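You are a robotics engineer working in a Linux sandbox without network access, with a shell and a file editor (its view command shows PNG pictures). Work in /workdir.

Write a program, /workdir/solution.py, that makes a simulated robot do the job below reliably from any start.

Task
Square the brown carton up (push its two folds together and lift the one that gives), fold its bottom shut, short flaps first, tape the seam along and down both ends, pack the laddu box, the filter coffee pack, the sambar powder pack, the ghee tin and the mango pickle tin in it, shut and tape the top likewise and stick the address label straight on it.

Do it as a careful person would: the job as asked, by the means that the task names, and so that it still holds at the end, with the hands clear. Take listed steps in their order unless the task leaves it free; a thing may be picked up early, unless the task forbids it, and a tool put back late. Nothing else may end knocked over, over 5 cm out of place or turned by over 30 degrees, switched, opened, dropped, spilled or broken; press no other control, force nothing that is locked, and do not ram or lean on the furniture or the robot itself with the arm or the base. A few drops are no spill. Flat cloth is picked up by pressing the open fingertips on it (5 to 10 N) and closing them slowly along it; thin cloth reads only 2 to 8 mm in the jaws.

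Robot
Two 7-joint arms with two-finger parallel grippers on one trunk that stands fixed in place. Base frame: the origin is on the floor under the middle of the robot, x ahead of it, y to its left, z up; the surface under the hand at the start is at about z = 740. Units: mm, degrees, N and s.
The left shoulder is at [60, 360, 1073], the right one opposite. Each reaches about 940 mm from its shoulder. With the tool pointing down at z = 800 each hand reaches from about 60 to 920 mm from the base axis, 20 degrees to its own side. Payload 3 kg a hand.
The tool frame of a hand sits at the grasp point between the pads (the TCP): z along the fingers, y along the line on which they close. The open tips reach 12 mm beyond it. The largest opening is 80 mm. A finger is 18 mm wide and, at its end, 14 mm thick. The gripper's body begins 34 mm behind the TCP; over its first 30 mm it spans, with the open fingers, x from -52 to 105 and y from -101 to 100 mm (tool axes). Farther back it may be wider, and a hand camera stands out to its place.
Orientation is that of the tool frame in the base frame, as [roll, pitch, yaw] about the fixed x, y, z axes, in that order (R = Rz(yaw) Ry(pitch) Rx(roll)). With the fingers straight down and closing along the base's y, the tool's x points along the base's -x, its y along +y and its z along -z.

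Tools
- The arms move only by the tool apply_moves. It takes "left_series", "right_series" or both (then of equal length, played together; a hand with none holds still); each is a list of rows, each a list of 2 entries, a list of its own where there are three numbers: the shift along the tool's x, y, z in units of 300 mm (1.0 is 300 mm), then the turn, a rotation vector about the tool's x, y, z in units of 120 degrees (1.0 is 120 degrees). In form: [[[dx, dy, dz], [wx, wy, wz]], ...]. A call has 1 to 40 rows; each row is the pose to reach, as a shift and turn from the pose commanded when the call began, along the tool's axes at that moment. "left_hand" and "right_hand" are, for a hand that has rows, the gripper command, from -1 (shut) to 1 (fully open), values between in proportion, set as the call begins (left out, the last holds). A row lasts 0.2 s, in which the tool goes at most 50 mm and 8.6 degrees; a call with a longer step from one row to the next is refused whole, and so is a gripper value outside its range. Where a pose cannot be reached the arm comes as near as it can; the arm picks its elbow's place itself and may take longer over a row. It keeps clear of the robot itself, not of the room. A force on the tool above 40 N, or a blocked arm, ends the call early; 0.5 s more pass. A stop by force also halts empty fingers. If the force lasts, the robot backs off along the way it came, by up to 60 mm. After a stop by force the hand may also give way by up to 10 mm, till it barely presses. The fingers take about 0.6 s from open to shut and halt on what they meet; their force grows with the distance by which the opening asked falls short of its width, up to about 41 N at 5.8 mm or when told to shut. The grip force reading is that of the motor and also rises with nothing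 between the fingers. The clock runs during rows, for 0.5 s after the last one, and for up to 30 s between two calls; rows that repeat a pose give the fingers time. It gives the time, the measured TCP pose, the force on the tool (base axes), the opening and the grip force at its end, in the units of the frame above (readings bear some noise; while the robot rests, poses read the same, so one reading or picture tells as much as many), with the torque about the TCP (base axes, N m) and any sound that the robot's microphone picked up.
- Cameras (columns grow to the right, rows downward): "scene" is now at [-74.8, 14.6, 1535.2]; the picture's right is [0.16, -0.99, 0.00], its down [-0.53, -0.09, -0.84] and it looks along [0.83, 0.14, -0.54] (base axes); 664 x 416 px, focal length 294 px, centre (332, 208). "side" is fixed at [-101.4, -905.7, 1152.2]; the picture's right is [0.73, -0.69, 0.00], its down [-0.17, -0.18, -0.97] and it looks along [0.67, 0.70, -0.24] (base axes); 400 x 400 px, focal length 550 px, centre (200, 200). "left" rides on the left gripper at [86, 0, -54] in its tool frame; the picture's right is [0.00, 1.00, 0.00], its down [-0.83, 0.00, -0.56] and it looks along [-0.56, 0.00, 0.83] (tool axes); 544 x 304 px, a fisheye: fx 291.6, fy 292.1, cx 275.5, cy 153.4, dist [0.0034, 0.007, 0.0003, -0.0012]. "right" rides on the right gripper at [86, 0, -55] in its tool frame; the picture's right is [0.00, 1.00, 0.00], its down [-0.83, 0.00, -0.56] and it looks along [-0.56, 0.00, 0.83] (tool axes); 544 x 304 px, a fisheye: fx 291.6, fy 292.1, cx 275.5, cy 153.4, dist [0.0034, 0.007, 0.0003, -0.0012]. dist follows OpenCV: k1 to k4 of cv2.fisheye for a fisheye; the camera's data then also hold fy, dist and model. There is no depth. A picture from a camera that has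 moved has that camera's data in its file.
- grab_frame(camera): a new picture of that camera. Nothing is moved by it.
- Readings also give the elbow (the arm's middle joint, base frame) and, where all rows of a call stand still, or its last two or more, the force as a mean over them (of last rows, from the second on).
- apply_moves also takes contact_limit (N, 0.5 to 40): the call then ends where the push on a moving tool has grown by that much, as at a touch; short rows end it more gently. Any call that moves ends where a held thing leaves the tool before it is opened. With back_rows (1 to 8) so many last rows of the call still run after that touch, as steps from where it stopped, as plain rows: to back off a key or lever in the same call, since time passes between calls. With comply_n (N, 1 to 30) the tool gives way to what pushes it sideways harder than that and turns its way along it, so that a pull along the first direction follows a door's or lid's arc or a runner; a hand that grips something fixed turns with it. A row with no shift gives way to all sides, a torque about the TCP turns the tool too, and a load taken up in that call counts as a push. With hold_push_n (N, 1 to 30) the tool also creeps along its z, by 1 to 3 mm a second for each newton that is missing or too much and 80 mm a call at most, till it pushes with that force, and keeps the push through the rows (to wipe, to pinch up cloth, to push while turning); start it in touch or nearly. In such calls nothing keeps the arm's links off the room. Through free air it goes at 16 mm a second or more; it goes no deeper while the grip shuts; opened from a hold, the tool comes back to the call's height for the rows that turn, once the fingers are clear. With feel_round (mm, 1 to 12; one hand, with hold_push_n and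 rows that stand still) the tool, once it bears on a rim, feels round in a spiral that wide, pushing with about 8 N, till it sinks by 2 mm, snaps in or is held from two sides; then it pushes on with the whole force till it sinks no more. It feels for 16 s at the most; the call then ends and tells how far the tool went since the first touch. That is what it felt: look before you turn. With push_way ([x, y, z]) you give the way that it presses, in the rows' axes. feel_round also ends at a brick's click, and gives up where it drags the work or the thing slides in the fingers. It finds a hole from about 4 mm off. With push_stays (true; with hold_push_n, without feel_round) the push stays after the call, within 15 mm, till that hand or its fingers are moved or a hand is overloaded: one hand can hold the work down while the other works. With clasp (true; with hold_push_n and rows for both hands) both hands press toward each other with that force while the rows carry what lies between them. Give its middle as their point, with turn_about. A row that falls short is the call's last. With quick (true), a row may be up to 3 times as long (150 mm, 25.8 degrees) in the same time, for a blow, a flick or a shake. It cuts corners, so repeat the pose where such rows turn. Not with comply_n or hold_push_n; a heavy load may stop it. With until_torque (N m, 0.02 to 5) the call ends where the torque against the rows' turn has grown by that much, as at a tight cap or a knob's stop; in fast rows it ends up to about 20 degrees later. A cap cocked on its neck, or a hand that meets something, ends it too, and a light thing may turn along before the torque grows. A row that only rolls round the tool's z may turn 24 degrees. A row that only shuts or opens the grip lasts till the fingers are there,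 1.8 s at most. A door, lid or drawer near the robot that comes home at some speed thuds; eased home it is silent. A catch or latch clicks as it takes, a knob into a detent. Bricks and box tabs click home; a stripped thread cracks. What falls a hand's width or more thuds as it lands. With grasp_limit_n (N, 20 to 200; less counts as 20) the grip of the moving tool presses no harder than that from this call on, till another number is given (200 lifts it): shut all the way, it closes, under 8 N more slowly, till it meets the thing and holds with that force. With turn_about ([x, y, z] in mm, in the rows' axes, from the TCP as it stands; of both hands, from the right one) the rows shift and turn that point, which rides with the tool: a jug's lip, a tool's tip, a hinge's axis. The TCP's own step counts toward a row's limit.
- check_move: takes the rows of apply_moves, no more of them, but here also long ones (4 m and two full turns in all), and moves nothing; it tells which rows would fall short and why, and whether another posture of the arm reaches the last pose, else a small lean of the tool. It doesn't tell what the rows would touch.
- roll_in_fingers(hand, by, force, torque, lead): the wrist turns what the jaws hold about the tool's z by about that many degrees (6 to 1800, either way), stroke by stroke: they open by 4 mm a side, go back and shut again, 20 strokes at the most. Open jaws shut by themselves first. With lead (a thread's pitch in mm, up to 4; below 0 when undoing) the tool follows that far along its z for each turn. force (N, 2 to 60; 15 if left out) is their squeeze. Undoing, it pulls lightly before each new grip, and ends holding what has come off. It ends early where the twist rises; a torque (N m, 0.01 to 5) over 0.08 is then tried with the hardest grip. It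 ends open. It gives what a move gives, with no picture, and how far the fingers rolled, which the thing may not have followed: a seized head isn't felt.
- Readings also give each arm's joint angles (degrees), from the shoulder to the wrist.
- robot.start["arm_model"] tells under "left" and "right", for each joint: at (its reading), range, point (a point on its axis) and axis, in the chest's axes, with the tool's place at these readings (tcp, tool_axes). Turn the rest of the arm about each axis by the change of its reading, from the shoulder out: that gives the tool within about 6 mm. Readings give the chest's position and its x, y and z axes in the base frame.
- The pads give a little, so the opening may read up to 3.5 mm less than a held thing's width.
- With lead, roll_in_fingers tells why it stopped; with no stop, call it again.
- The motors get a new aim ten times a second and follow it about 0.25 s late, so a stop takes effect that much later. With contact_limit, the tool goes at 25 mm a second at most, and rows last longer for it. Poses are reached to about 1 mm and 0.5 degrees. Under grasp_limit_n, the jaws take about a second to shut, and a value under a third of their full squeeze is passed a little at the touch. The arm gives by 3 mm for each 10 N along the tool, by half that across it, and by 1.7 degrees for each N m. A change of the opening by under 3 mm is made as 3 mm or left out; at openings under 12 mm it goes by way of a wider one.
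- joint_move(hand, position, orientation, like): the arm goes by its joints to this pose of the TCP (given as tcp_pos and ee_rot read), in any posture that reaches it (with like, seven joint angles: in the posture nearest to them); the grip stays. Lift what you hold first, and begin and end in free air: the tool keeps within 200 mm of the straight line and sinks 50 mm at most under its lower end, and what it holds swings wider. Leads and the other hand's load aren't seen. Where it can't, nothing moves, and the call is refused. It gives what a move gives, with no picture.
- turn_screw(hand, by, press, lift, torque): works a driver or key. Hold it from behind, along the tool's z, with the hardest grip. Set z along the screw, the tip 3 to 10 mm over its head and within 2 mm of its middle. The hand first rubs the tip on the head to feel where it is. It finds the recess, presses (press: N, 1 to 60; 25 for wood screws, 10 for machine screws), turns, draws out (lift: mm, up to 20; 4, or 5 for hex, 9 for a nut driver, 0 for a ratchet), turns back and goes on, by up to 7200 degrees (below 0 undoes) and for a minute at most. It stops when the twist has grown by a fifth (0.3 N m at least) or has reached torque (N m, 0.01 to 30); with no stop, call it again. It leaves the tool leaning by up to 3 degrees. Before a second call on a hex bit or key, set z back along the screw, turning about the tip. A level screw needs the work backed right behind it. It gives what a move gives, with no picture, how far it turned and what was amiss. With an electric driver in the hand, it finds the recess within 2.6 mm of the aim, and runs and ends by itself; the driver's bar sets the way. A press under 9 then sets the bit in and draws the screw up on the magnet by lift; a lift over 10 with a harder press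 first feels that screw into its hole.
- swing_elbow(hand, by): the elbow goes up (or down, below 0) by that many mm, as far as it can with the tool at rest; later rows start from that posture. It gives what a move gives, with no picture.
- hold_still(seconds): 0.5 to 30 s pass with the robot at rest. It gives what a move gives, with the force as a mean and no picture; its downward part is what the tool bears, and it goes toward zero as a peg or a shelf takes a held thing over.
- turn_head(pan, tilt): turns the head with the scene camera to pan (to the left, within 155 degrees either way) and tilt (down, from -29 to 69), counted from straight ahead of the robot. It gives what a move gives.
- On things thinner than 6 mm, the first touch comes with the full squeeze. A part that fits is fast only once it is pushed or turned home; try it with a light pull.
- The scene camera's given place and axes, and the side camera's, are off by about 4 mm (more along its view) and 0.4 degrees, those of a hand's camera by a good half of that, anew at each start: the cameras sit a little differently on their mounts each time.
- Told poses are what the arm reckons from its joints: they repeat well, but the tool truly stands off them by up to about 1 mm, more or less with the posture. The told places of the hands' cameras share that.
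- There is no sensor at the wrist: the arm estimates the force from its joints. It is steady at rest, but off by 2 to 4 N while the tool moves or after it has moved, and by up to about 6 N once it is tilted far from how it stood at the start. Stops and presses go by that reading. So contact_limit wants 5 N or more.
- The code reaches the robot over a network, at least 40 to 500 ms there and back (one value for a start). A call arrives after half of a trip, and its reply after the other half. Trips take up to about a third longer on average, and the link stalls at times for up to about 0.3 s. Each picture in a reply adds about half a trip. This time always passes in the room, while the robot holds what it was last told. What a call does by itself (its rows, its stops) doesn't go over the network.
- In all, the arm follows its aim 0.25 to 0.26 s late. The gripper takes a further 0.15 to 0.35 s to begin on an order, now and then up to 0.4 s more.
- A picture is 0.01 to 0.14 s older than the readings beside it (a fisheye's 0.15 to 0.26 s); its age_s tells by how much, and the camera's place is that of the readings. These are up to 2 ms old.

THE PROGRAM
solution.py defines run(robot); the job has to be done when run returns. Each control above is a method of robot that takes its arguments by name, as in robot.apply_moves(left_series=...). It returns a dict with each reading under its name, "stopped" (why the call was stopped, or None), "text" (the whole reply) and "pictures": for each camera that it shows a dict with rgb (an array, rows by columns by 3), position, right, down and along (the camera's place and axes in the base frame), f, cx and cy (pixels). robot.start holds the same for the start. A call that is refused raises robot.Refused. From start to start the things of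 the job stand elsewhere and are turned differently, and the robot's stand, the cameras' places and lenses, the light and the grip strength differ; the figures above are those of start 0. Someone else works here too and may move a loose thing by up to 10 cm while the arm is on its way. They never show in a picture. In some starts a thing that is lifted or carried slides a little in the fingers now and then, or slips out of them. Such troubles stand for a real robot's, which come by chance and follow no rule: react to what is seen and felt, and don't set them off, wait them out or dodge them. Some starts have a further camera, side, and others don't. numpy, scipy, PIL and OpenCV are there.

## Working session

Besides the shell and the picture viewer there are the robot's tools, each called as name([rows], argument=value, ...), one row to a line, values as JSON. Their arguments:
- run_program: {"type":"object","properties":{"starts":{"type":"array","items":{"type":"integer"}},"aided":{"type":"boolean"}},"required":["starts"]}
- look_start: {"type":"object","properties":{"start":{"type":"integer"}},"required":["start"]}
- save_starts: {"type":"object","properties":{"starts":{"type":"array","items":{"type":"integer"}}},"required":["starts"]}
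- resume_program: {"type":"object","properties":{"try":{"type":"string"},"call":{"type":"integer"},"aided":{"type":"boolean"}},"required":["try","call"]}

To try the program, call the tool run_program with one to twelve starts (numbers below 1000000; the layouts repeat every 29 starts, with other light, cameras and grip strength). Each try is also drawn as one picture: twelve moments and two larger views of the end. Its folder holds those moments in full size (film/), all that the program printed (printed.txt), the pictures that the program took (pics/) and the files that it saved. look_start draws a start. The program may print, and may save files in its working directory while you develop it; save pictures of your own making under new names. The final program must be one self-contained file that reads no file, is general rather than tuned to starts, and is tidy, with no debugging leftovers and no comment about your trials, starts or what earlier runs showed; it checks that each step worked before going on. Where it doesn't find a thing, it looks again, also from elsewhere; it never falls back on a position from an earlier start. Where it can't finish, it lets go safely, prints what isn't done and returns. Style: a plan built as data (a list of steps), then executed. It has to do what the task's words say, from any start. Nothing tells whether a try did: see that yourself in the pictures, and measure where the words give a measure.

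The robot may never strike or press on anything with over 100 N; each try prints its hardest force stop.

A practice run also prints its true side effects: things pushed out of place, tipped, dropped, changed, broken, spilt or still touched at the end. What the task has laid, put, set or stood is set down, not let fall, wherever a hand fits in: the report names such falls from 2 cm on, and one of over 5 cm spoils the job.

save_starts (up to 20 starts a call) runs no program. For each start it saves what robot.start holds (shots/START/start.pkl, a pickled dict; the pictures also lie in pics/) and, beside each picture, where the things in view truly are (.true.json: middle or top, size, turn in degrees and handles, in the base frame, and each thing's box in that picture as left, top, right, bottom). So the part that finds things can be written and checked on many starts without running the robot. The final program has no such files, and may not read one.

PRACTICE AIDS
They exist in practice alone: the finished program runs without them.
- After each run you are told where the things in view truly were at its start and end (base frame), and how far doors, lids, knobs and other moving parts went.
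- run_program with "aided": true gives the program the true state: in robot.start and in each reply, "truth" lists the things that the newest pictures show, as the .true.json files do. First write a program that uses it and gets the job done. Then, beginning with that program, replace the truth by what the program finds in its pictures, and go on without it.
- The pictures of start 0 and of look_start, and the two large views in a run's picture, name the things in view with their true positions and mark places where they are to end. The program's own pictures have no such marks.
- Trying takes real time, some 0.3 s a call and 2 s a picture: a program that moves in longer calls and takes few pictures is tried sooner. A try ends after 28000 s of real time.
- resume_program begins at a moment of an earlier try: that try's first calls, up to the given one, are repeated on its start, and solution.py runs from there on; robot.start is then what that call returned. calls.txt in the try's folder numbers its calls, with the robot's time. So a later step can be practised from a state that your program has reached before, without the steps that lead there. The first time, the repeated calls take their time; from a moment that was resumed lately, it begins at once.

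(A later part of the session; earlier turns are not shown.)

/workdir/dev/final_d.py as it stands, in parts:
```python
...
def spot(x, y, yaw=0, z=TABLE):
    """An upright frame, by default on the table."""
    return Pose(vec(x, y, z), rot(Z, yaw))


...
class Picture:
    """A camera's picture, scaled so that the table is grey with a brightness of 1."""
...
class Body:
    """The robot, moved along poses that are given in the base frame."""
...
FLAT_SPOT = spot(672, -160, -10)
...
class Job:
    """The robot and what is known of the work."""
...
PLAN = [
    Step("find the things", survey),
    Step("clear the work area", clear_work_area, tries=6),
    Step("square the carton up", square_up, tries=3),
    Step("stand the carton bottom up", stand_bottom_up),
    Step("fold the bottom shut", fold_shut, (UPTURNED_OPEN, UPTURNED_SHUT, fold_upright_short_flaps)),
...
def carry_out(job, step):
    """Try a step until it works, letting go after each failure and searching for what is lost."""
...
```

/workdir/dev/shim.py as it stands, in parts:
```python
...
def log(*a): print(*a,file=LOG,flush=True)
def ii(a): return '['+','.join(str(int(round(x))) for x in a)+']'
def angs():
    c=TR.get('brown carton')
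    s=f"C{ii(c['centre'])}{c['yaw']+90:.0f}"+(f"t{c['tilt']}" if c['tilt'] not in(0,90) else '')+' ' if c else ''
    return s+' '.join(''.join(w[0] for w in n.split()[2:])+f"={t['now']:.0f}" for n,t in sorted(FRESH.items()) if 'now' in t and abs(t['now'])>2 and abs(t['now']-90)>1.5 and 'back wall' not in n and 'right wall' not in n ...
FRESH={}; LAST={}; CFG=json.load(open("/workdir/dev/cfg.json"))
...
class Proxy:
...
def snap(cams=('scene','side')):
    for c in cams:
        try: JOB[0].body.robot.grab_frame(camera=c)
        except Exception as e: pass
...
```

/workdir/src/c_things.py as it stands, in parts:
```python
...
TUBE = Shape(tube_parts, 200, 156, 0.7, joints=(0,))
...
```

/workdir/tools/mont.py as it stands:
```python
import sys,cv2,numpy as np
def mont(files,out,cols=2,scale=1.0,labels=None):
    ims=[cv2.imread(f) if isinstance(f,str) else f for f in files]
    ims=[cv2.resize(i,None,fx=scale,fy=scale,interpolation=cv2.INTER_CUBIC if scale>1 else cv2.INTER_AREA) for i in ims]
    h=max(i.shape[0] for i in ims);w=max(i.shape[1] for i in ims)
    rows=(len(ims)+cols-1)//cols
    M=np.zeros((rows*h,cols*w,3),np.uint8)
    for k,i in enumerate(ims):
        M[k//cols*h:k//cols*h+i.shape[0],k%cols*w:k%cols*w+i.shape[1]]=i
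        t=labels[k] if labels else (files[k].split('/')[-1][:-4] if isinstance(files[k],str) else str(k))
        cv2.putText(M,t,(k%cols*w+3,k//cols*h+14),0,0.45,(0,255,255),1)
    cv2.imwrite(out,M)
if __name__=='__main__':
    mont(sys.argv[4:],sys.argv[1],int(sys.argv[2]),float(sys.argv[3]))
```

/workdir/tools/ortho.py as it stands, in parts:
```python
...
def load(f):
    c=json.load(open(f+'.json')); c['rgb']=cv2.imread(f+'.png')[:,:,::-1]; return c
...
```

View /workdir/v/a.png

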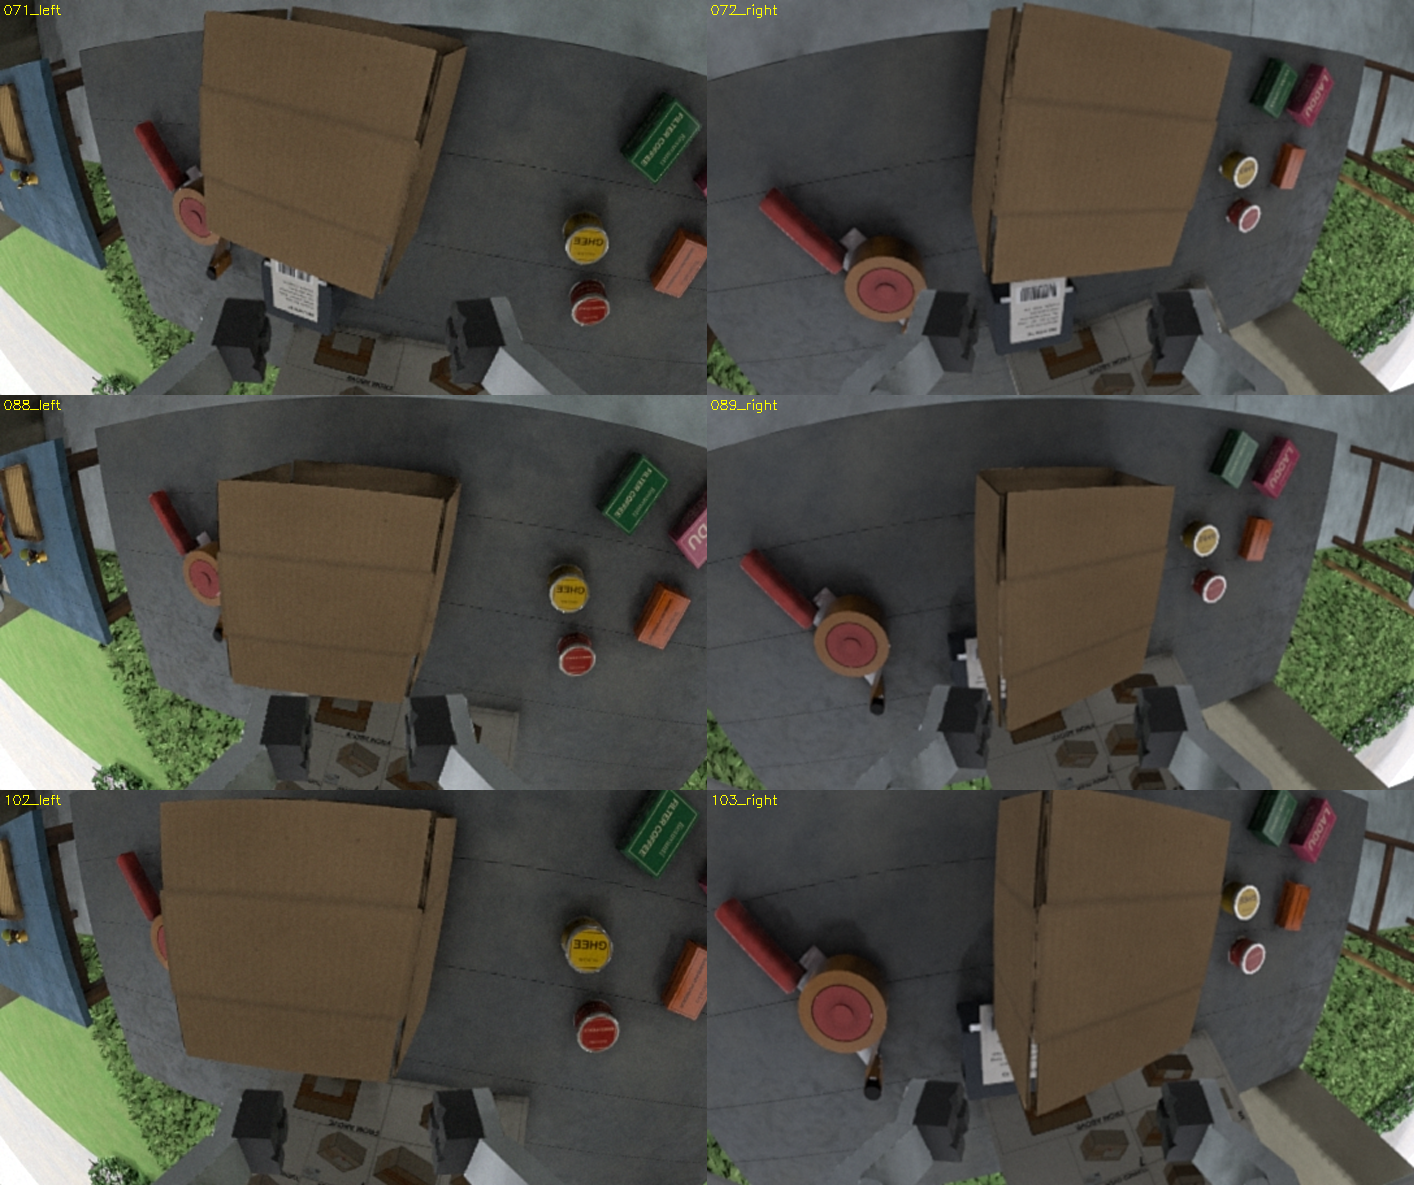

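```bash
cd /workdir; cat src/e_looking.py src/z_plan.py; cat mk.sh res.sh mkfinal.sh tools/lg.sh; cat dev/cfg.json; ls dev | head -80
```

```text
# ------------------------------------------------------------------- looking

FLAT_SPOT = spot(672, -160, -10)
BOTTOM_SPOT = spot(658, -182, -4)
WORK_SPOT = spot(660, -190, -14)
TOP_SPOT = spot(668, -135, -2)
LOOKOUTS = [{hand: pose.moved(*shift) for hand, pose in HOME.items()}
            for shift in ((0, 0, 0), (-70, -130, 30), (-60, -260, 0), (70, 110, 0))]
LOOKOUTS.append({"left": HOME["left"], "right": drawn_in("right", viewing(vec(810, -500, TABLE), 420, -90))})


class Held(NamedTuple):
    """A thing in a hand, its width in the jaws, and the hand's pose that puts it back."""
    name: str
    width: float
    origin: Pose


class Job:
    """The robot and what is known of the work."""

    def __init__(self, robot):
        self.body = Body(robot)
        self.places = {}  # where each thing was last seen
        self.shapes = {}  # and how it looked
        self.holding = {}  # what each hand holds
        self.dropped = {}  # what has slipped out, and where it had been taken from
        self.missed = set()  # the things that the jaws did not get round
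        self.taped = set()  # the heights of the taped seams

    def pictures(self, cameras, sought):
        """New pictures in which to look for things. The gun's hub looks like a tin, so it is masked out."""
        gun = self.places.get("tape gun")
        hidden = [] if gun is None or "tape gun" in sought else [gun.at(solid) for _, solid in gun_parts()]
        return [self.body.picture(camera, hidden) for camera in cameras]

    def make_out(self, name, shapes, groups, guess=None):
        """The best sighting of a thing, in any of its shapes and any of these groups of pictures, if there is one."""
        sightings = [(found, shape) for pictures in groups for shape in shapes
                     if (found := recognise(pictures, shape, guess))]
        if not sightings:
            return None
        found, shape = max(sightings, key=lambda pair: pair[0].match * pair[0].seen)
        self.places[name], self.shapes[name] = found.frame, shape
        return found


def search_table(job, sought):
    """Find things from above, going on to further lookouts; sought lists by name the shapes that each may show."""
    body, missing = job.body, sorted(sought)
    body.go_home()
    for index, lookout in enumerate(LOOKOUTS):
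        body.move(**lookout, jaws=80)
        singly = [[picture] for picture in job.pictures(HANDS + ("scene",) * (index > 2), sought)]
        missing = [name for name in missing if not job.make_out(name, sought[name], singly)]
        if not missing:
            return
    raise Trouble("cannot find the " + " or the ".join(missing))


def sight(job, name, shapes, views):
    """Look at a thing from views(its frame), a pose for each hand by name, following it if it has moved."""
    body = job.body
    for _ in range(4):
        expected = job.places[name]
        poses = {hand: drawn_in(hand, pose) for hand, pose in views(expected).items()}
        body.move(**poses)
        for hand in poses:
            body.take_stock(hand)
        found = job.make_out(name, shapes, [job.pictures(poses, [name])], expected)
        if found is None:
            break
        if np.linalg.norm(found.frame.p - expected.p) < 30:
            return found
    raise Lost(name, shapes)


def sight_carton(job, shape, hands=HANDS):
    def views(frame):
        top = frame.at(vec(0, 0, shape.height))
        distance = {FLAT: 380, TUBE: 330}.get(shape, 290)
        bank = 20 * (len(hands) - 1)
        return {hand: viewing(top + 60 * side * Y, distance, 0, 24, -bank * side)
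                for hand, side in zip(HANDS, (1, -1)) if hand in hands}

    return sight(job, "carton", [shape], views)


def expect_carton(job, place, shape, complaint):
    """See that a step has left the carton in this shape at about this place."""
    job.places["carton"] = place
    try:
        sight_carton(job, shape)
    except Lost:
        raise Trouble(complaint) from None


def survey(job):
    search_table(job, {"tape gun": [TAPE_GUN]})
    search_table(job, {"carton": [FLAT], "address label": [LABEL], **{good.name: [good.shape] for good in GOODS}})

# ---------------------------------------------------------------------- plan


class Step(NamedTuple):
    name: str
    action: object
    arguments: tuple = ()
    tries: int = 2


PLAN = [
    Step("find the things", survey),
    Step("clear the work area", clear_work_area, tries=6),
    Step("square the carton up", square_up, tries=3),
    Step("stand the carton bottom up", stand_bottom_up),
    Step("fold the bottom shut", fold_shut, (UPTURNED_OPEN, UPTURNED_SHUT, fold_upright_short_flaps)),
    Step("tape the bottom", tape_seam, (UPTURNED_SHUT, UPTURNED_RIM, BOTTOM_SPOT), 6),
    Step("turn the carton upright", turn_upright),
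    Step("spread the top flaps", spread_flaps),
    *[Step(f"pack the {good.name}", pack, (good,), 6) for good in GOODS],
    Step("draw the carton to the left", ready_top),
    Step("fold the top shut", fold_shut, (UPRIGHT_SPREAD, UPRIGHT_SHUT, fold_spread_short_flaps)),
    Step("tape the top", tape_seam, (UPRIGHT_SHUT, UPRIGHT_RIM, TOP_SPOT), 6),
    Step("stick the label on", stick_label, tries=3),
    Step("press the label down", press_label),
]


def let_go(job):
    """Back both hands out, put back what they still hold, and bring them to rest."""
    body = job.body
    for hand, held in list(job.holding.items()):
        body.grip(hand, 0, hold=5)
        if abs(body.width(hand) - held.width) > 6:
            job.dropped[held.name] = job.holding.pop(hand).origin
    for hand in HANDS:
        pose = body.pose(hand)
        with suppress(Trouble):
            if hand not in job.holding:
                body.grip(hand, min(80, body.width(hand) + 14))
                if pose.R[2, 2] > -0.7 and pose.p[2] < 1050:
                    body.move(**{hand: pose.moved(*-40 * pose.R[:, 2])}, mm=15)
        with suppress(Trouble):
            rise = 90 if hand in job.holding else max(0, 1050 - body.aim[hand].p[2])
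            body.move(**{hand: drawn_in(hand, body.aim[hand].moved(z=rise))}, mm=15)
    if job.holding and "left" not in job.holding:
        body.move(left=Pose(ASIDE.p, body.aim["left"].R))
    for hand, held in list(job.holding.items()):
        if held.name == "tape gun":
            return_gun(job)
        else:
            set_down(job, hand, held.origin)
    if body.aim["left"].gap(body.aim["right"])[0] < 250:
        with suppress(Trouble):
            body.move(left=body.aim["left"].moved(y=80), right=body.aim["right"].moved(y=-80))
    body.go_home()


def carry_out(job, step):
    """Try a step until it works, letting go after each failure and searching for what is lost."""
    troubles = Trouble, job.body.robot.Refused
    sought = {}
    for _ in range(step.tries):
        try:
            if sought:
                search_table(job, sought)
            step.action(job, *step.arguments)
            return True
        except troubles as trouble:
            print(f"Trouble in '{step.name}': {trouble}")
            sought = getattr(trouble, "sought", {})
        for _ in range(3):
            try:
                let_go(job)
                break
            except troubles as trouble:
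                print(f"Trouble in letting go: {trouble}")
        else:
            break
    return False


def run(robot):
    job = Job(robot)
    for index, step in enumerate(PLAN):
        if not carry_out(job, step):
            print("Not done: " + "; ".join(left.name for left in PLAN[index:]))
            return
    print("The carton is packed, taped and labelled.")
#!/bin/bash
# mk.sh [experiment] : solution.py = src + shim + runner or experiment
cd /workdir; cat src/[a-z]_*.py dev/shim.py dev/${1:-runner}.py > solution.py; python3 -m py_compile solution.py
#!/bin/bash
# res.sh run 'step words' ['stop words'] : prepare a resume; res.sh - - 'stop words' only sets the stop
cd /workdir; python3 - "$@" <<'P'
import sys,glob,json,re
exec(open('/workdir/tools/off.py').read()); exec(open('/workdir/src/z_plan.py').read()); cfg={}
if sys.argv[1]!='-':
    R=run_dir(sys.argv[1]); n,name=[l.strip().split(' ',1) for l in open(R+'/marks.txt') if sys.argv[2] in l][0]
    name=[s.name for s in PLAN if os.environ['FIRST'] in s.name][0] if 'FIRST' in os.environ else name
    cfg=dict(state=f'{R}/state_{int(n):03d}.pkl',first=name); print(R.split('/')[-1],n,name)
if len(sys.argv)>3: cfg['stop']=[s.name for s in PLAN if sys.argv[3] in s.name][0]
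json.dump(cfg,open('/workdir/dev/cfg.json','w'))
P
#!/bin/bash
cd /workdir; cat src/[a-z]_*.py | grep -vE "^\s*note\(" > solution.py; python3 -m py_compile solution.py && python3 -m pyflakes solution.py 2>/dev/null
#!/bin/bash
grep -v '^#[0-9]* J' /workdir/runs/$1_start*/log.txt | grep -v 'NONE\|L\[60[01],4[78][0-9],115[01]\]\|L\[599,4\|see UPTURNED_SHUT' | sed 's/hardest press.*//; s/C\[[-0-9,]*\][-0-9]* *//' | cut -c1-190 | head -${2:-70}
{}base.py
cases.json
cfg.json
e1.py
e10.py
e11.py
e12.py
e13.py
e14.py
e15.py
e16.py
e17.py
e18.py
e19.py
e2.py
e3.py
e4.py
e5.py
e6.py
e7.py
e8.py
e9.py
exp.py
exp1421.py
exp2.py
exp2041.py
exp2079.py
exp3.py
exp4.py
exp5.py
exp6.py
exp7.py
expedge.py
f2.py
f3.py
final_a.py
final_b.py
final_c.py
final_d.py
fl.py
gun_drops.py
gun_drops2.py
gunpics.json
mid.py
refetch.py
runner.py
shim.py
sq.py
src_123
src_131
src_132
src_139
src_144
src_156
src_159
x1.py
x2.py
x3.py
x4.py
x5.py
x6.py
x7.py
x8.py
```

```bash
cd /workdir; cat dev/shim.py dev/runner.py dev/exp2079.py; cat tools/off.py; cat tools/ed.py
```

```text
# ---- development shim
import pickle,json,time,os,traceback,sys
np.set_printoptions(precision=1,suppress=True,linewidth=200)
LOG=open('log.txt','w'); TR={}; CNT=[0]
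def log(*a): print(*a,file=LOG,flush=True)
def ii(a): return '['+','.join(str(int(round(x))) for x in a)+']'
def angs():
    c=TR.get('brown carton')
    s=f"C{ii(c['centre'])}{c['yaw']+90:.0f}"+(f"t{c['tilt']}" if c['tilt'] not in(0,90) else '')+' ' if c else ''
    return s+' '.join(''.join(w[0] for w in n.split()[2:])+f"={t['now']:.0f}" for n,t in sorted(FRESH.items()) if 'now' in t and abs(t['now'])>2 and abs(t['now']-90)>1.5 and 'back wall' not in n and 'right wall' not in n)
FRESH={}; LAST={}; CFG=json.load(open("/workdir/dev/cfg.json"))
def moves():
    s=''
    for n,t in FRESH.items():
        if 'carton' in n: continue
        p=np.array(t['centre']); o=LAST.get(n)
        if o is None or np.linalg.norm(p-o[0])>3 or t['tilt']!=o[1]:
            if o is not None: s+=f" {n.split()[0][:3]}{ii(p)}{t['yaw']:.0f}"+(f"t{t['tilt']}" if t['tilt'] else '')
            LAST[n]=(p,t['tilt'])
    return s
class Proxy:
    def __init__(s,r): s._r=r; s.start=r.start; s.Refused=r.Refused
    def __getattr__(s,name):
        def call(**kw):
            try: r=getattr(s._r,name)(**kw)
            except s.Refused as e: log('REFUSED',name,e); raise
            CNT[0]+=1
            if 'truth' in r and name=='grab_frame' : FRESH.clear(); FRESH.update({t['name']:t for t in r['truth']}); TR.update(FRESH)
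            elif 'truth' in r: FRESH.clear(); FRESH.update({t['name']:t for t in r['truth']}); TR.update(FRESH)
            if name=='joint_move': h=kw['hand']; log(f"#{CNT[0]} J{h[0]}",ii(r[h+'_joint angles']),r['stopped'] or '')
            if name=='grab_frame' and 'truth' in r: json.dump(r['truth'],open(f'truth_{CNT[0]:03d}.json','w'))
            if name=='grab_frame':
                p=r['pictures'][kw['camera']]; nm=f"p{CNT[0]:03d}_{kw['camera']}"; cv2.imwrite(nm+'.png',p['rgb'][:,:,::-1])
                d={k:np.asarray(v).tolist() for k,v in p.items() if k!='rgb'}; b=JOB[0].body; d['grey']=np.asarray(b.grey.get(kw['camera'],[])).tolist(); d['w']=b.reply.get(kw['camera']+'_grip_width',80); json.dump(d,open(nm+'.json','w'))
            return r
        return call
Body.force=lambda s,hand: vec(*s.reply[hand+"_force"])
_play=Body.play
def play(s,rows,options):
    t=time.time(); n=CNT[0]
    try: return _play(s,rows,options)
    finally:
        if CNT[0]>n:
            r=s.reply; line=f"#{CNT[0]}"
            for h in HANDS:
                F=s.force(h)
                if h not in rows[0]:
                    if np.linalg.norm(F)>8: line+=f" ({h[0]}F{ii(F)})"
                    continue
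                P=s.pose(h); e,ea=P.gap(rows[-1][h])
                line+=f" {h[0].upper()}{ii(P.p)}"+(f" e{ii(P.p-rows[-1][h].p)}/{ea:.0f}" if e>3 or ea>1.5 else '')+(f" F{ii(F)}" if np.linalg.norm(F)>4 else '')+(f" w{s.width(h):.1f}"+(f" g{r[h+'_gripper_force']:.0f}" if options.get(h+'_hand')==-1 else '') if h+'_hand' in options or h in JOB[0].holding else '')+(f" q{ii(r[h+'_joint angles'])}" if ea>4 or e>12 or CFG.get("q") else '')
            extra=[l for l in r['text'].split('\n') if not l.startswith(('clock','left_','right_','chest','head ','head:','pictures','truth','left joints','right joints','stops so','stopped in'))]
            log(line,'|',angs()+moves(),(r['stopped'] or '')[:90],*[e[:160].replace('rip, ','r') for e in extra])
Body.play=play
_fit=fit
def fit(pictures,shape,guess,*a,**k):
    s=_fit(pictures,shape,guess,*a,**k); FITS.append(s); return s
FITS=[]; JOB=[None]
def note(*a): log('  ',*a)
def print(*a,**k):
    import builtins
    builtins.print(*a,**k)
    if 'file' not in k: builtins.print('!!',*a,file=LOG,flush=True)
def snap(cams=('scene','side')):
    for c in cams:
        try: JOB[0].body.robot.grab_frame(camera=c)
        except Exception as e: pass
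def dump(o):
    if isinstance(o,Shape): return ('Shape',([k for k,v in globals().items() if v is o]+[None])[0])
    if isinstance(o,Pose): return ('Pose',o.p,o.R)
    if isinstance(o,Held): return ('Held',)+tuple(dump(x) for x in o)
    if isinstance(o,dict): return {k:dump(v) for k,v in o.items()}
    return o
def undump(o):
    if isinstance(o,tuple) and o and isinstance(o[0],str) and o[0]=='Shape': return globals().get(o[1])
    if isinstance(o,tuple) and o and isinstance(o[0],str) and o[0] in('Pose','Held'): return globals()[o[0]](*[undump(x) for x in o[1:]])
    if isinstance(o,dict): return {k:undump(v) for k,v in o.items()}
    return o
def mark(job,name):
    log(f'=== {name} @{CNT[0]} t={job.body.reply["clock"]:.0f} real={time.time()-T0:.0f}')
    st=dict(n=CNT[0],TR=TR,job=dump({k:v for k,v in vars(job).items() if k!='body'}),body=dump({k:v for k,v in vars(job.body).items() if k not in('robot','reply')}))
    pickle.dump(st,open(f'state_{CNT[0]:03d}.pkl','wb')); open('marks.txt','a').write(f'{CNT[0]} {name}\n')
T0=time.time()
def begin(robot):
    job=Job(Proxy(robot)); JOB[0]=job; cfg=json.load(open('/workdir/dev/cfg.json')); first=None
    if robot.start['clock']>0:
        st=pickle.load(open(cfg['state'],'rb')); CNT[0]=st['n']; TR.update(st['TR']); vars(job).update(undump(st['job'])); vars(job.body).update(undump(st['body'])); first=cfg['first']; job.shapes.setdefault('carton',UPRIGHT_SPREAD if 'pack' in first else FLAT)
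    return job,cfg,first
_recognise=recognise
def carton_truth(shape):
    c=FRESH.get('brown carton')
    if c is None: return None
    F=spot(*c['centre'][:2],wrap(c['yaw']+90,180))
    if shape is FLAT: return F@spot(0,-75,0,0)
    if shape is TUBE: return F
    return F@spot(77 if shape in(UPTURNED_OPEN,UPTURNED_SHUT) else -77,0,0,0)
def recognise(pictures,shape,guess=None):
    FITS.clear(); f=_recognise(pictures,shape,guess)
    name=[k for k,v in globals().items() if v is shape] or [g.name for g in GOODS if g.colour==shape.parts()[0][0]] or ['address label']; name=name[0]
    if guess is None: return f
    if f is None: note('see',name,'NONE',[(ii(x.frame.p[:2]),round(float(x.match),2),round(x.seen,2)) for x in FITS[-2:]]); return f
    t=FRESH.get({'LABEL':'address label'}.get(name,name)); F=spot(*t['centre'][:2],t['yaw']+90*('label' in t['name'])) if t else (carton_truth(shape) if name.isupper() and name not in('TAPE_GUN','LABEL') else None)
    d=np.linalg.norm(f.frame.p-guess.p)
    note('see',name,ii(f.frame.p[:2]),f'{f.frame.yaw:.1f}',ii(f.joints) if f.joints else '',f'm{f.match:.2f} s{f.seen:.2f}',f"err{F.local(f.frame.p)[:2]} {wrap(f.frame.yaw-F.yaw,180):.1f}" if F else '',f'MOVED {d:.0f}' if d>25 else '')
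    return f
def run(robot):
    job,cfg,first=begin(robot); names=[s.name for s in PLAN]
    global let_go
    _let_go=let_go
    def let_go(job): snap(); _let_go(job)
    for step in PLAN[names.index(first) if first else 0:]:
        mark(job,step.name)
        if step.name==cfg.get('stop'): snap(); return
        try:
            if not carry_out(job,step._replace(tries=min(step.tries,cfg.get('tries',9)))): log('FAIL',step.name); snap(); return
        except Exception as e:
            log('FAIL',traceback.format_exc(limit=-4)); snap(); return
        if step.name==names[0]: note({k[:5]:ii([*v.p[:2],v.yaw]) for k,v in job.places.items()})
    mark(job,'end'); snap()
def run(robot):
    job=Job(Proxy(robot)); JOB[0]=job; body=job.body
    if CFG['case']==2079 and robot.start['clock']<100:
        body.grey.update(right=Picture(raw_('/workdir/runs/148_start2079/pics/005_right')).grey,left=Picture(raw_('/workdir/runs/148_start2079/pics/004_left')).grey)
        job.places.update({'carton':FLAT_SPOT,'tape gun':spot(744,-496,10)}); job.shapes.update({'carton':FLAT,'tape gun':TAPE_GUN})
        let_go(job)
        log('RESULT',carry_out(job,PLAN[2]),carry_out(job,PLAN[3]))
    else:
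        body.grey.update(right=Picture(raw_('/workdir/runs/148_start2074/pics/005_right')).grey,left=Picture(raw_('/workdir/runs/148_start2074/pics/004_left')).grey)
        home=recognise([Picture(raw_('/workdir/runs/148_start2074/pics/005_right'))],TAPE_GUN).frame; log(ii(home.p),home.yaw)
        job.places.update({'carton':spot(653,-225,-4),'tape gun':home,'address label':spot(920,-310,0)}); job.shapes.update({'carton':UPTURNED_SHUT,'tape gun':TAPE_GUN})
        job.dropped['tape gun']=home@GUN_GRIP; job.taped.add(UPTURNED_RIM)
        log('RESULT',carry_out(job,PLAN[5]._replace(tries=4)))
    snap()
def raw_(f):
    c=json.load(open(f+'.json')); c['rgb']=cv2.imread(f+'.png')[:,:,::-1]; return c
import sys,glob,json,pickle,time,os
sys.path.insert(0,'/workdir/tools')
from mont import mont
for f in sorted(glob.glob('/workdir/src/[a-y]_*.py')): exec(compile(open(f).read(),f,'exec'))
np.set_printoptions(precision=1,suppress=True,linewidth=200)
def ii(a): return '['+','.join(str(int(round(x))) for x in a)+']'
def raw(f):
    c=json.load(open(f+'.json')); c['rgb']=cv2.imread(f+'.png')[:,:,::-1]; return c
CAM=Pose(vec(86,0,-54.5),np.column_stack([Y,vec(-.826,0,-.5635),vec(-.5635,0,.826)]))
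def load(f,w=80,grey=None):
    c=raw(f); hid=[]
    if c.get('model')=='fisheye':
        T=Pose(np.array(c['position']),np.array([c['right'],c['down'],c['along']]).T)@CAM.inverse()
        hid=[T.at(np.vstack([block((-13,13),(s*(w/2-3),s*(w/2+18)),(-9,15)),block((-15,15),(s*(w/2+3),s*(w/2+32)),(-34,))])) for s in (1,-1)]
    return Picture(c,hid,grey)
def truth(n):
    T={}
    for f in glob.glob(f'/workdir/shots/{n}/pics/*.true.json'):
        d=json.load(open(f))
        for t in (d if isinstance(d,list) else d['things']): T[t['name']]=t
    return T
def draw(pic,shape,s,step=1.0,margin=30):
    v=Overhead(pic,s.frame.at(vec(0,0,shape.height)),shape.reach+margin,step)
    im=cv2.cvtColor(v.hsv,cv2.COLOR_HSV2BGR); im=np.clip(im*80,0,255).astype(np.uint8); im[~v.seen]//=3
    parts=shape.parts(*(s.joints or shape.joints))
    for col in {c for c,_ in parts}:
        m=v.outline([s.frame.at(p) for c,p in parts if c==col]); cv2.drawContours(im,cv2.findContours(m,cv2.RETR_LIST,1)[0],-1,(255,255,0),1)
    return im
def run_dir(n=None):
    if n is None: return sorted(glob.glob('/workdir/runs/*'))[-1]
    a,_,b=str(n).partition(':'); return sorted(glob.glob(f'/workdir/runs/{int(a):03d}_start'+(b or '*')))[-1]
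def rpic(R,n):
    f=glob.glob(f'{R}/p{n:03d}_*.json')[0][:-5]; c=json.load(open(f+'.json'))
    return load(f,c['w'],np.array(c['grey'],np.float32) if c['grey'] else None)
def rtruth(R,n): return {t['name']:t for t in json.load(open(f'{R}/truth_{n:03d}.json'))}
import glob
def _p(p): return '/workdir/'+p if '/' in p else glob.glob(f'/workdir/src/{p}*')[0]
def sub(p,a,b):
    p=_p(p); s=open(p).read(); assert s.count(a)>=1,(p,a); open(p,'w').write(s.replace(a,b))
def between(p,a,b,new):
    p=_p(p); s=open(p).read(); i=s.index(a); j=s.index(b,i) if b else len(s); open(p,'w').write(s[:i]+new+s[j:])
```

```bash
cd /workdir; cat src/c_things.py; sed -n 1,200p src/a_geometry.py
```

```text
# -------------------------------------------------------------------- things
# A carton's frame has x across it, away from the robot, and y along its seam.

HALF_WIDTH, HALF_LENGTH, FLAP = 77, 112, 75
UPRIGHT_RIM, UPTURNED_RIM = 103.0, 176.5
FEEDER_HEIGHT = 75


class Good(NamedTuple):
    """A thing to pack, its place in the carton, and how the hand leans and slants to get it there."""
    name: str
    size: tuple
    colour: Colour
    place: tuple
    lean: float
    slant: float
    lift: float

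    @property
    def round(self):
        return self.size[0] == self.size[1]

    @property
    def shape(self):
        length, width, height = self.size
        solid = (drum(0, 0, width / 2, (0, height)) if self.round
                 else block((-length / 2, length / 2), (-width / 2, width / 2), (0, height)))
        return Shape(lambda: [(self.colour, solid)], length / 2 + 20, height, 0.6, symmetry=15 if self.round else 180)


GOODS = (
    Good("laddu box", (110, 55, 35), Colour((-32, -7), 0.15, 0.8), (6, -43, 0), 20, 20, 6),
    Good("filter coffee pack", (90, 50, 36), Colour((115, 170), 0.09, 0.8), (6, 38, 0), 20, -16, 8),
    Good("sambar powder pack", (85, 50, 30), Colour((7, 26), 0.2, 0.8), (6, 38, 36), 17, -12, 2),
    Good("ghee tin", (54, 54, 40), Colour((35, 58), 0.2, 1.0), (-24, -43, 35), 5, 8, 2),
    Good("mango pickle tin", (54, 54, 40), Colour((-8, 9), 0.15, 1.0), (34, -43, 35), 25, 10, 4),
)


def flat_parts():
    return [(CARD, block((-125.5, 125.5), (-185, 185), (0, 9)))]


def tube_parts(skew):
    """The squared carton on its side, its top skew mm to the left of its bottom."""
    return [(CARD, np.vstack([block((-125.5, 125.5), (-113, 113), (0,)),
                              block((-125.5, 125.5), (skew - 113, skew + 113), (156,))]))]


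def carton_parts(rim, near=None, far=None, right=None, left=None):
    """The standing carton, shut or with its upper flaps leaning outward by these angles."""
    if near is None:
        return [(CARD, block((-79, 79), (-114, 114), (0, rim + 2)))]
    solids = [block((-79, 79), (-114, 114), (0, rim))] * (rim == UPRIGHT_RIM)
    for side, long, short in ((-1, near, right), (1, far, left)):
        solids += [vec(side * HALF_WIDTH, 0, 0) + block((-2, 2), (-112, 112), (0, rim)),
                   vec(0, side * HALF_LENGTH, 0) + block((-77, 77), (-2, 2), (0, rim - 4)),
                   vec(side * HALF_WIDTH, 0, rim) + block((-2, 2), (-110, 110), (0, FLAP)) @ rot(Y, side * long).T,
                   vec(0, side * HALF_LENGTH, rim - 4) + block((-73, 73), (-2, 2), (0, FLAP)) @ rot(X, -side * short).T]
    return [(CARD, solid) for solid in solids]


def gun_parts():
    """The tape gun on its side: handle, roll and hub, about the place where it is gripped."""
    return [(RED, block((-117.5, 12), (-12, 12), (12, 46))),
            (ROLL, drum(71, 26, 55.5, (5.5, 52.5))),
            (RED, drum(71, 26, 36, (52,)))]


def flipped_gun_parts():
    """The tape gun on its other side: its grey plate hides all but the handle and a segment of the roll."""
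    roll = drum(69, -26, 55.5, (50,))
    return [(RED, block((-117.5, -9), (-12, 12), (10, 34))), (ROLL, roll[roll[:, 1] < -39])]


def gun_on_edge_parts(pitch):
    """The tape gun standing on its roll, its nose pitch degrees below level."""
    turn = rot(Y, np.clip(pitch, -35, 41)) @ rot(X, -90)
    stance = Pose(vec(71, 0, 55.5) - turn @ vec(71, 26, 29), turn)
    parts = gun_parts()[:2] + [(ROLL, np.vstack([drum(178, -33, 13, (5, 53)), drum(71, 26, 13, (5, 53))]))]
    return [(colour, stance.at(solid)) for colour, solid in parts]


def label_shape(height):
    return Shape(lambda: [(PAPER, block((-57, 57), (-38, 38), (height,)))], 70, height, 0.4)


FLAT = Shape(flat_parts, 230, 9, 0.68)
TUBE = Shape(tube_parts, 200, 156, 0.7, joints=(0,))
UPTURNED_OPEN = Shape(lambda: carton_parts(UPTURNED_RIM, 0, 0, 0, 0), 220, UPTURNED_RIM + FLAP, 0.55)
UPTURNED_HALF_SHUT = Shape(lambda: carton_parts(UPTURNED_RIM, 0, 0, -90, -90), 220, UPTURNED_RIM, 0.5)
UPTURNED_SHUT = Shape(lambda: carton_parts(UPTURNED_RIM), 200, UPTURNED_RIM, 0.6)
UPRIGHT_OPEN = Shape(lambda: carton_parts(UPRIGHT_RIM, 0, 0, 0, 0), 200, UPRIGHT_RIM + FLAP, 0.55)
UPRIGHT_SPREAD = Shape(lambda *flaps: carton_parts(UPRIGHT_RIM, *flaps), 220, UPRIGHT_RIM + 40, 0.45, (50,) * 4)
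UPRIGHT_SHUT = Shape(lambda: carton_parts(UPRIGHT_RIM), 180, UPRIGHT_RIM, 0.6)
TAPE_GUN = Shape(gun_parts, 150, 40, 0.71, symmetry=360)
FLIPPED_GUN = Shape(flipped_gun_parts, 150, 40, 0.6, symmetry=360)
GUN_ON_EDGE = Shape(gun_on_edge_parts, 150, 40, 0.7, joints=(-5,), symmetry=360)
FALLEN_GUN = [TAPE_GUN, FLIPPED_GUN, GUN_ON_EDGE]
LABEL = label_shape(FEEDER_HEIGHT)
STUCK_LABEL = label_shape(UPRIGHT_RIM + 2)
"""Square a flat carton up, tape its bottom, pack it, tape its top and label it.

Lengths are in mm, angles in degrees. PLAN, near the end, lists the steps.
"""
from contextlib import suppress
from typing import NamedTuple

import cv2
import numpy as np
from scipy.optimize import minimize
from scipy.spatial.transform import Rotation

# ------------------------------------------------------------------ geometry

X, Y, Z = np.eye(3)
HANDS = ("left", "right")
TABLE = 740.0


class Trouble(Exception):
    """A step did not do what it should."""


class Lost(Trouble):
    """A thing is not where it was last seen."""

    def __init__(self, name, shapes):
        super().__init__(f"the {name} is not to be seen at its place")
        self.sought = {name: shapes}


def vec(*values):
    return np.array(values, float)


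def unit(v):
    return np.asarray(v, float) / np.linalg.norm(v)


def sin(degrees):
    return np.sin(np.radians(degrees))


def cos(degrees):
    return np.cos(np.radians(degrees))


def wrap(degrees, period=360):
    return (degrees + period / 2) % period - period / 2


def rot(axis, degrees):
    return Rotation.from_rotvec(unit(axis) * np.radians(degrees)).as_matrix()


def axes(z, x):
    """The orientation with this z axis and about this x axis."""
    z = unit(z)
    x = unit(x - np.dot(x, z) * z)
    return np.column_stack([x, np.cross(z, x), z])


def turn_between(a, b):
    """The rotation vector, in degrees and in the axes of a, that leads from a to b."""
    return np.degrees(Rotation.from_matrix(a.T @ b).as_rotvec())


class Pose(NamedTuple):
    p: np.ndarray
    R: np.ndarray

    def __matmul__(self, other):
        return Pose(self.at(other.p), self.R @ other.R)

    def at(self, points):
        return self.p + np.asarray(points, float) @ self.R.T

    def local(self, points):
        return (np.asarray(points, float) - self.p) @ self.R

    def inverse(self):
        return Pose(-self.p @ self.R, self.R.T)

    def moved(self, x=0, y=0, z=0):
        return Pose(self.p + vec(x, y, z), self.R)

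    def level(self, z):
        return Pose(vec(self.p[0], self.p[1], z), self.R)

    def towards(self, other, share):
        turn = np.radians(turn_between(self.R, other.R)) * share
        return Pose(self.p + (other.p - self.p) * share, self.R @ Rotation.from_rotvec(turn).as_matrix())

    def gap(self, other):
        return np.linalg.norm(self.p - other.p), np.linalg.norm(turn_between(self.R, other.R))

    @property
    def yaw(self):
        return np.degrees(np.arctan2(self.R[1, 0], self.R[0, 0]))


def spot(x, y, yaw=0, z=TABLE):
    """An upright frame, by default on the table."""
    return Pose(vec(x, y, z), rot(Z, yaw))


def block(xs, ys, zs):
    return np.array([(x, y, z) for x in xs for y in ys for z in zs], float)


def drum(x, y, radius, zs):
    return np.array([(x + radius * cos(a), y + radius * sin(a), z) for a in range(0, 360, 15) for z in zs])


DOWN = axes(-Z, -X)  # the fingers down, the hand's camera toward the robot
CAMERA_FAR = axes(-Z, X)
```

View /workdir/runs/160_start2100/film/08_114s.png

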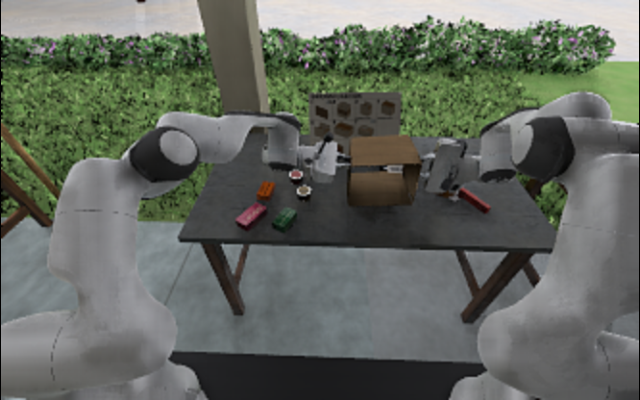

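```bash
cd /workdir; cat > dev/exp2100.py <<'E'
def raw_(f):
    c=json.load(open(f+'.json')); c['rgb']=cv2.imread(f+'.png')[:,:,::-1]; return c
def run(robot):
    job=Job(Proxy(robot)); JOB[0]=job; body=job.body
    body.grey.update(right=Picture(raw_('/workdir/runs/160_start2100/pics/005_right')).grey,left=Picture(raw_('/workdir/runs/160_start2100/pics/004_left')).grey)
    job.places.update({'carton':FLAT_SPOT @ spot(-21, -35, 0, 0)}); job.shapes.update({'carton':TUBE})
    if CFG.get('trace'):
        _p=Body.play
        def play(s,rows,options):
            try: return _p(s,rows,options)
            finally: snap(('scene',)); log('      ',angs(), {k:v for k,v in FRESH.get('brown carton',{}).items() if k in('centre','tilt','yaw')}, ii(FRESH.get('brown carton inside',{}).get('top',FRESH.get('brown carton inside',{}).get('centre',[0]))))
        if CFG['trace']==2: Body.play=play
    log('RESULT',carry_out(job,PLAN[3]._replace(tries=CFG.get('tries',1))))
    snap()
E
ls runs/160_start2100/pics | head -12; echo '{"trace":1}' > dev/cfg.json; ./mk.sh exp2100; sed -n 50,60p runs/160_start2100/calls.txt
```

```text
000_left.json
000_left.png
000_right.json
000_right.png
000_scene.json
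000_scene.png
000_side.json
000_side.png
004_left.json
004_left.png
005_right.json
005_right.png
50 95.1 s apply_moves
51 96.6 s apply_moves
52 99.8 s apply_moves
53 99.8 s grab_frame
54 100.0 s grab_frame
55 100.9 s apply_moves
56 101.0 s grab_frame
57 101.1 s grab_frame
58 105.9 s apply_moves
59 107.7 s apply_moves
60 111.2 s apply_moves
```

resume_program(try="160_start2100", call=54, aided=true)

```text
start 2100: the program ran to its end; ended at 139 s after 24 calls; force stops 0; side effects: none; picture: runs/161_start2100/film.png
truly, at the start (base frame, mm): brown carton middle [729.0, -115.0, 742.0], turned -104.0 degrees; laddu box middle [624.0, 279.0, 757.0], turned -32.0 degrees; brown carton inside top [686.0, -104.0, 818.0], turned -104.0 degrees; filter coffee pack middle [612.0, 155.0, 758.0], turned -26.0 degrees; sambar powder pack middle [771.0, 253.0, 755.0], turned -9.0 degrees; ghee tin middle [762.0, 81.0, 760.0], turned -83.0 degrees; mango pickle tin middle [854.0, 137.0, 760.0], turned -76.0 degrees; address label middle [891.0, -285.0, 815.0], turned -95.0 degrees; brown carton back bottom flap middle [606.0, -239.0, 751.0], turned to 0.0 degrees (shut 90.0, open 0.0); brown carton right bottom flap middle [601.0, -274.0, 744.0], turned to -0.0 degrees (shut 90.0, open 0.0); brown carton back wall middle [692.0, -260.0, 751.0], turned to 178.0 degrees (shut 90.0, open 0.0); brown carton front bottom flap middle [643.0, -93.0, 742.0], turned to 0.0 degrees (shut 90.0, open 0.0); brown carton left bottom flap middle [655.0, -60.0, 748.0], turned to 0.0 degrees (shut 90.0, open 0.0); brown carton left wall middle [737.0, -81.0, 748.0], turned to 2.0 degrees (shut 90.0, open 0.0); brown carton back top flap middle [779.0, -282.0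, 751.0], turned to 0.0 degrees (shut 90.0, open 0.0); brown carton front top flap middle [815.0, -136.0, 742.0], turned to 0.0 degrees (shut 90.0, open 0.0)
truly, at the end (base frame, mm): brown carton middle [748.0, -186.0, 775.0], turned -96.0 degrees; laddu box middle [624.0, 279.0, 757.0], turned -32.0 degrees; filter coffee pack middle [612.0, 155.0, 758.0], turned -26.0 degrees; sambar powder pack middle [771.0, 253.0, 755.0], turned -9.0 degrees; ghee tin middle [753.0, 95.0, 760.0], turned -82.0 degrees; mango pickle tin middle [854.0, 137.0, 760.0], turned -76.0 degrees; address label middle [891.0, -285.0, 815.0], turned -95.0 degrees; brown carton right bottom flap middle [651.0, -285.0, 880.0], turned to 1.4 degrees (shut 90.0, open 0.0); brown carton back bottom flap middle [654.0, -180.0, 925.0], turned to 0.5 degrees (shut 90.0, open 0.0); brown carton right wall middle [735.0, -293.0, 884.0], turned to 72.0 degrees (shut 90.0, open 0.0); brown carton back wall middle [743.0, -187.0, 929.0], turned to 108.0 degrees (shut 90.0, open 0.0); brown carton right top flap middle [820.0, -301.0, 886.0], turned to -0.2 degrees (shut 90.0, open 0.0); brown carton back top flap middle [831.0, -195.0, 932.0], turned to 0.0 degrees (shut 90.0, open 0.0); brown carton left bottom flap middle [671.0, -73.0, 817.0], turned to 1.2 degrees (shut 90.0, open 0.0); brown carton front bottom flap middle [660.0, -178.0, 773.0], turned to 1.4 degrees (shut 90.0, open 0.0); brown carton left wall middle [756.0, -80.0, 820.0], turned to 72.0 degrees (shut 90.0, open 0.0)
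truly, parts that move: brown carton back bottom flap turns from 90 (shut) to 0 (open) degrees: 0 at the start, 0 to 0.5 on the way, 0.5 at the end; brown carton right bottom flap turns from 90 (shut) to 0 (open) degrees: -0 at the start, -0.1 to 3.2 on the way, 1.4 at the end; brown carton back wall turns from 90 (shut) to 0 (open) degrees: 178 at the start, 45 to 178 on the way, 108 at the end; brown carton front bottom flap turns from 90 (shut) to 0 (open) degrees: 0 at the start, 0 to 1.4 on the way, 1.4 at the end; brown carton left bottom flap turns from 90 (shut) to 0 (open) degrees: 0 at the start, 0 to 4.4 on the way, 1.2 at the end; brown carton left wall turns from 90 (shut) to 0 (open) degrees: 2 at the start, 2 to 135 on the way, 72 at the end; brown carton back top flap turns from 90 (shut) to 0 (open) degrees: 0 at the start, 0 to 0 on the way, 0 at the end; brown carton front top flap turns from 90 (shut) to 0 (open) degrees: 0 at the start, 0 to 0 on the way, 0 at the end
Trouble in 'stand the carton bottom up': the carton does not stand bottom up
```

```bash
cd /workdir; ./mkfinal.sh; md5sum solution.py; cat runs/161_*/log.txt | cut -c1-240
```

```text
5f2511881caf5f568ce98285ebc3f619  solution.py
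#1 L[591,-49,1120] R[591,-332,1120] | C[650,-215,742]-10 lw=87 
   see TUBE [645,-215] -9.8 [-10] m0.96 s1.00 err[-4.6 -1.2] 0.2 
#4 L[647,-82,867] w26.1 R[599,-358,866] w41.9 | C[650,-215,742]-10 lw=87 
#5 L[648,-96,866] e[5,9,0]/0 F[2,20,2] R[603,-344,867] e[-1,-9,0]/1 F[-3,-17,3] | C[651,-220,742]-10 lw=88 
#6 L[718,-60,947] e[4,9,-1]/1 F[2,17,-2] R[698,-311,947] e[0,-9,-1]/1 F[-2,-16,0] | C[733,-184,822]-5  add[892,-285,821]-95 
#7 L[718,-61,946] e[4,8,-2]/1 F[4,16,-3] R[697,-310,949] e[0,-9,1]/1 F[-1,-13,5] | C[736,-185,821]-2t12 lw=83 rbf=3 add[891,-285,815]-95 
#8 L[715,-64,894] e[2,6,-2]/0 F[2,12,-3] R[696,-307,900] e[-1,-5,3]/1 F[-6,-9,12] | C[748,-183,787]-5t14 lbf=4 lw=73 
#9 L[714,-65,885] e[0,5,-1]/0 F[-4,12,-2] R[696,-306,889] e[-1,-5,3]/1 F[-4,-8,11] | C[749,-183,782]-6t15 lbf=4 lw=72 
#10 L[715,-45,886] R[696,-326,886] | C[748,-186,775]-6t17 lw=72 
#11 L[720,33,1100] R[690,-403,1100] | C[748,-186,775]-6t17 lw=72 
#12 Jl [19,4,4,101,0,74,23] 
#13 Jr [9,-4,-6,111,-1,73,3] 
#14 L[620,-54,1181] R[620,-311,1181] | C[748,-186,775]-6t17 lw=72 
   see UPTURNED_OPEN NONE [('[207,665]', 0.0, np.float64(0.0)), ('[732,-197]', 0.47, np.float64(0.93))]
!! Trouble in 'stand the carton bottom up': the carton does not stand bottom up
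#17 L[620,-53,1181] w39.9 | C[748,-186,775]-6t17 lw=72 
#18 L[620,-53,1181] | C[748,-186,775]-6t17 lw=72 
#19 R[620,-311,1182] w56.1 | C[748,-186,775]-6t17 lw=72 
#20 R[620,-311,1182] | C[748,-186,775]-6t17 lw=72 
#21 Jl [19,4,5,101,0,74,23] 
#22 Jr [9,-4,-7,111,0,73,2] 
RESULT False
```

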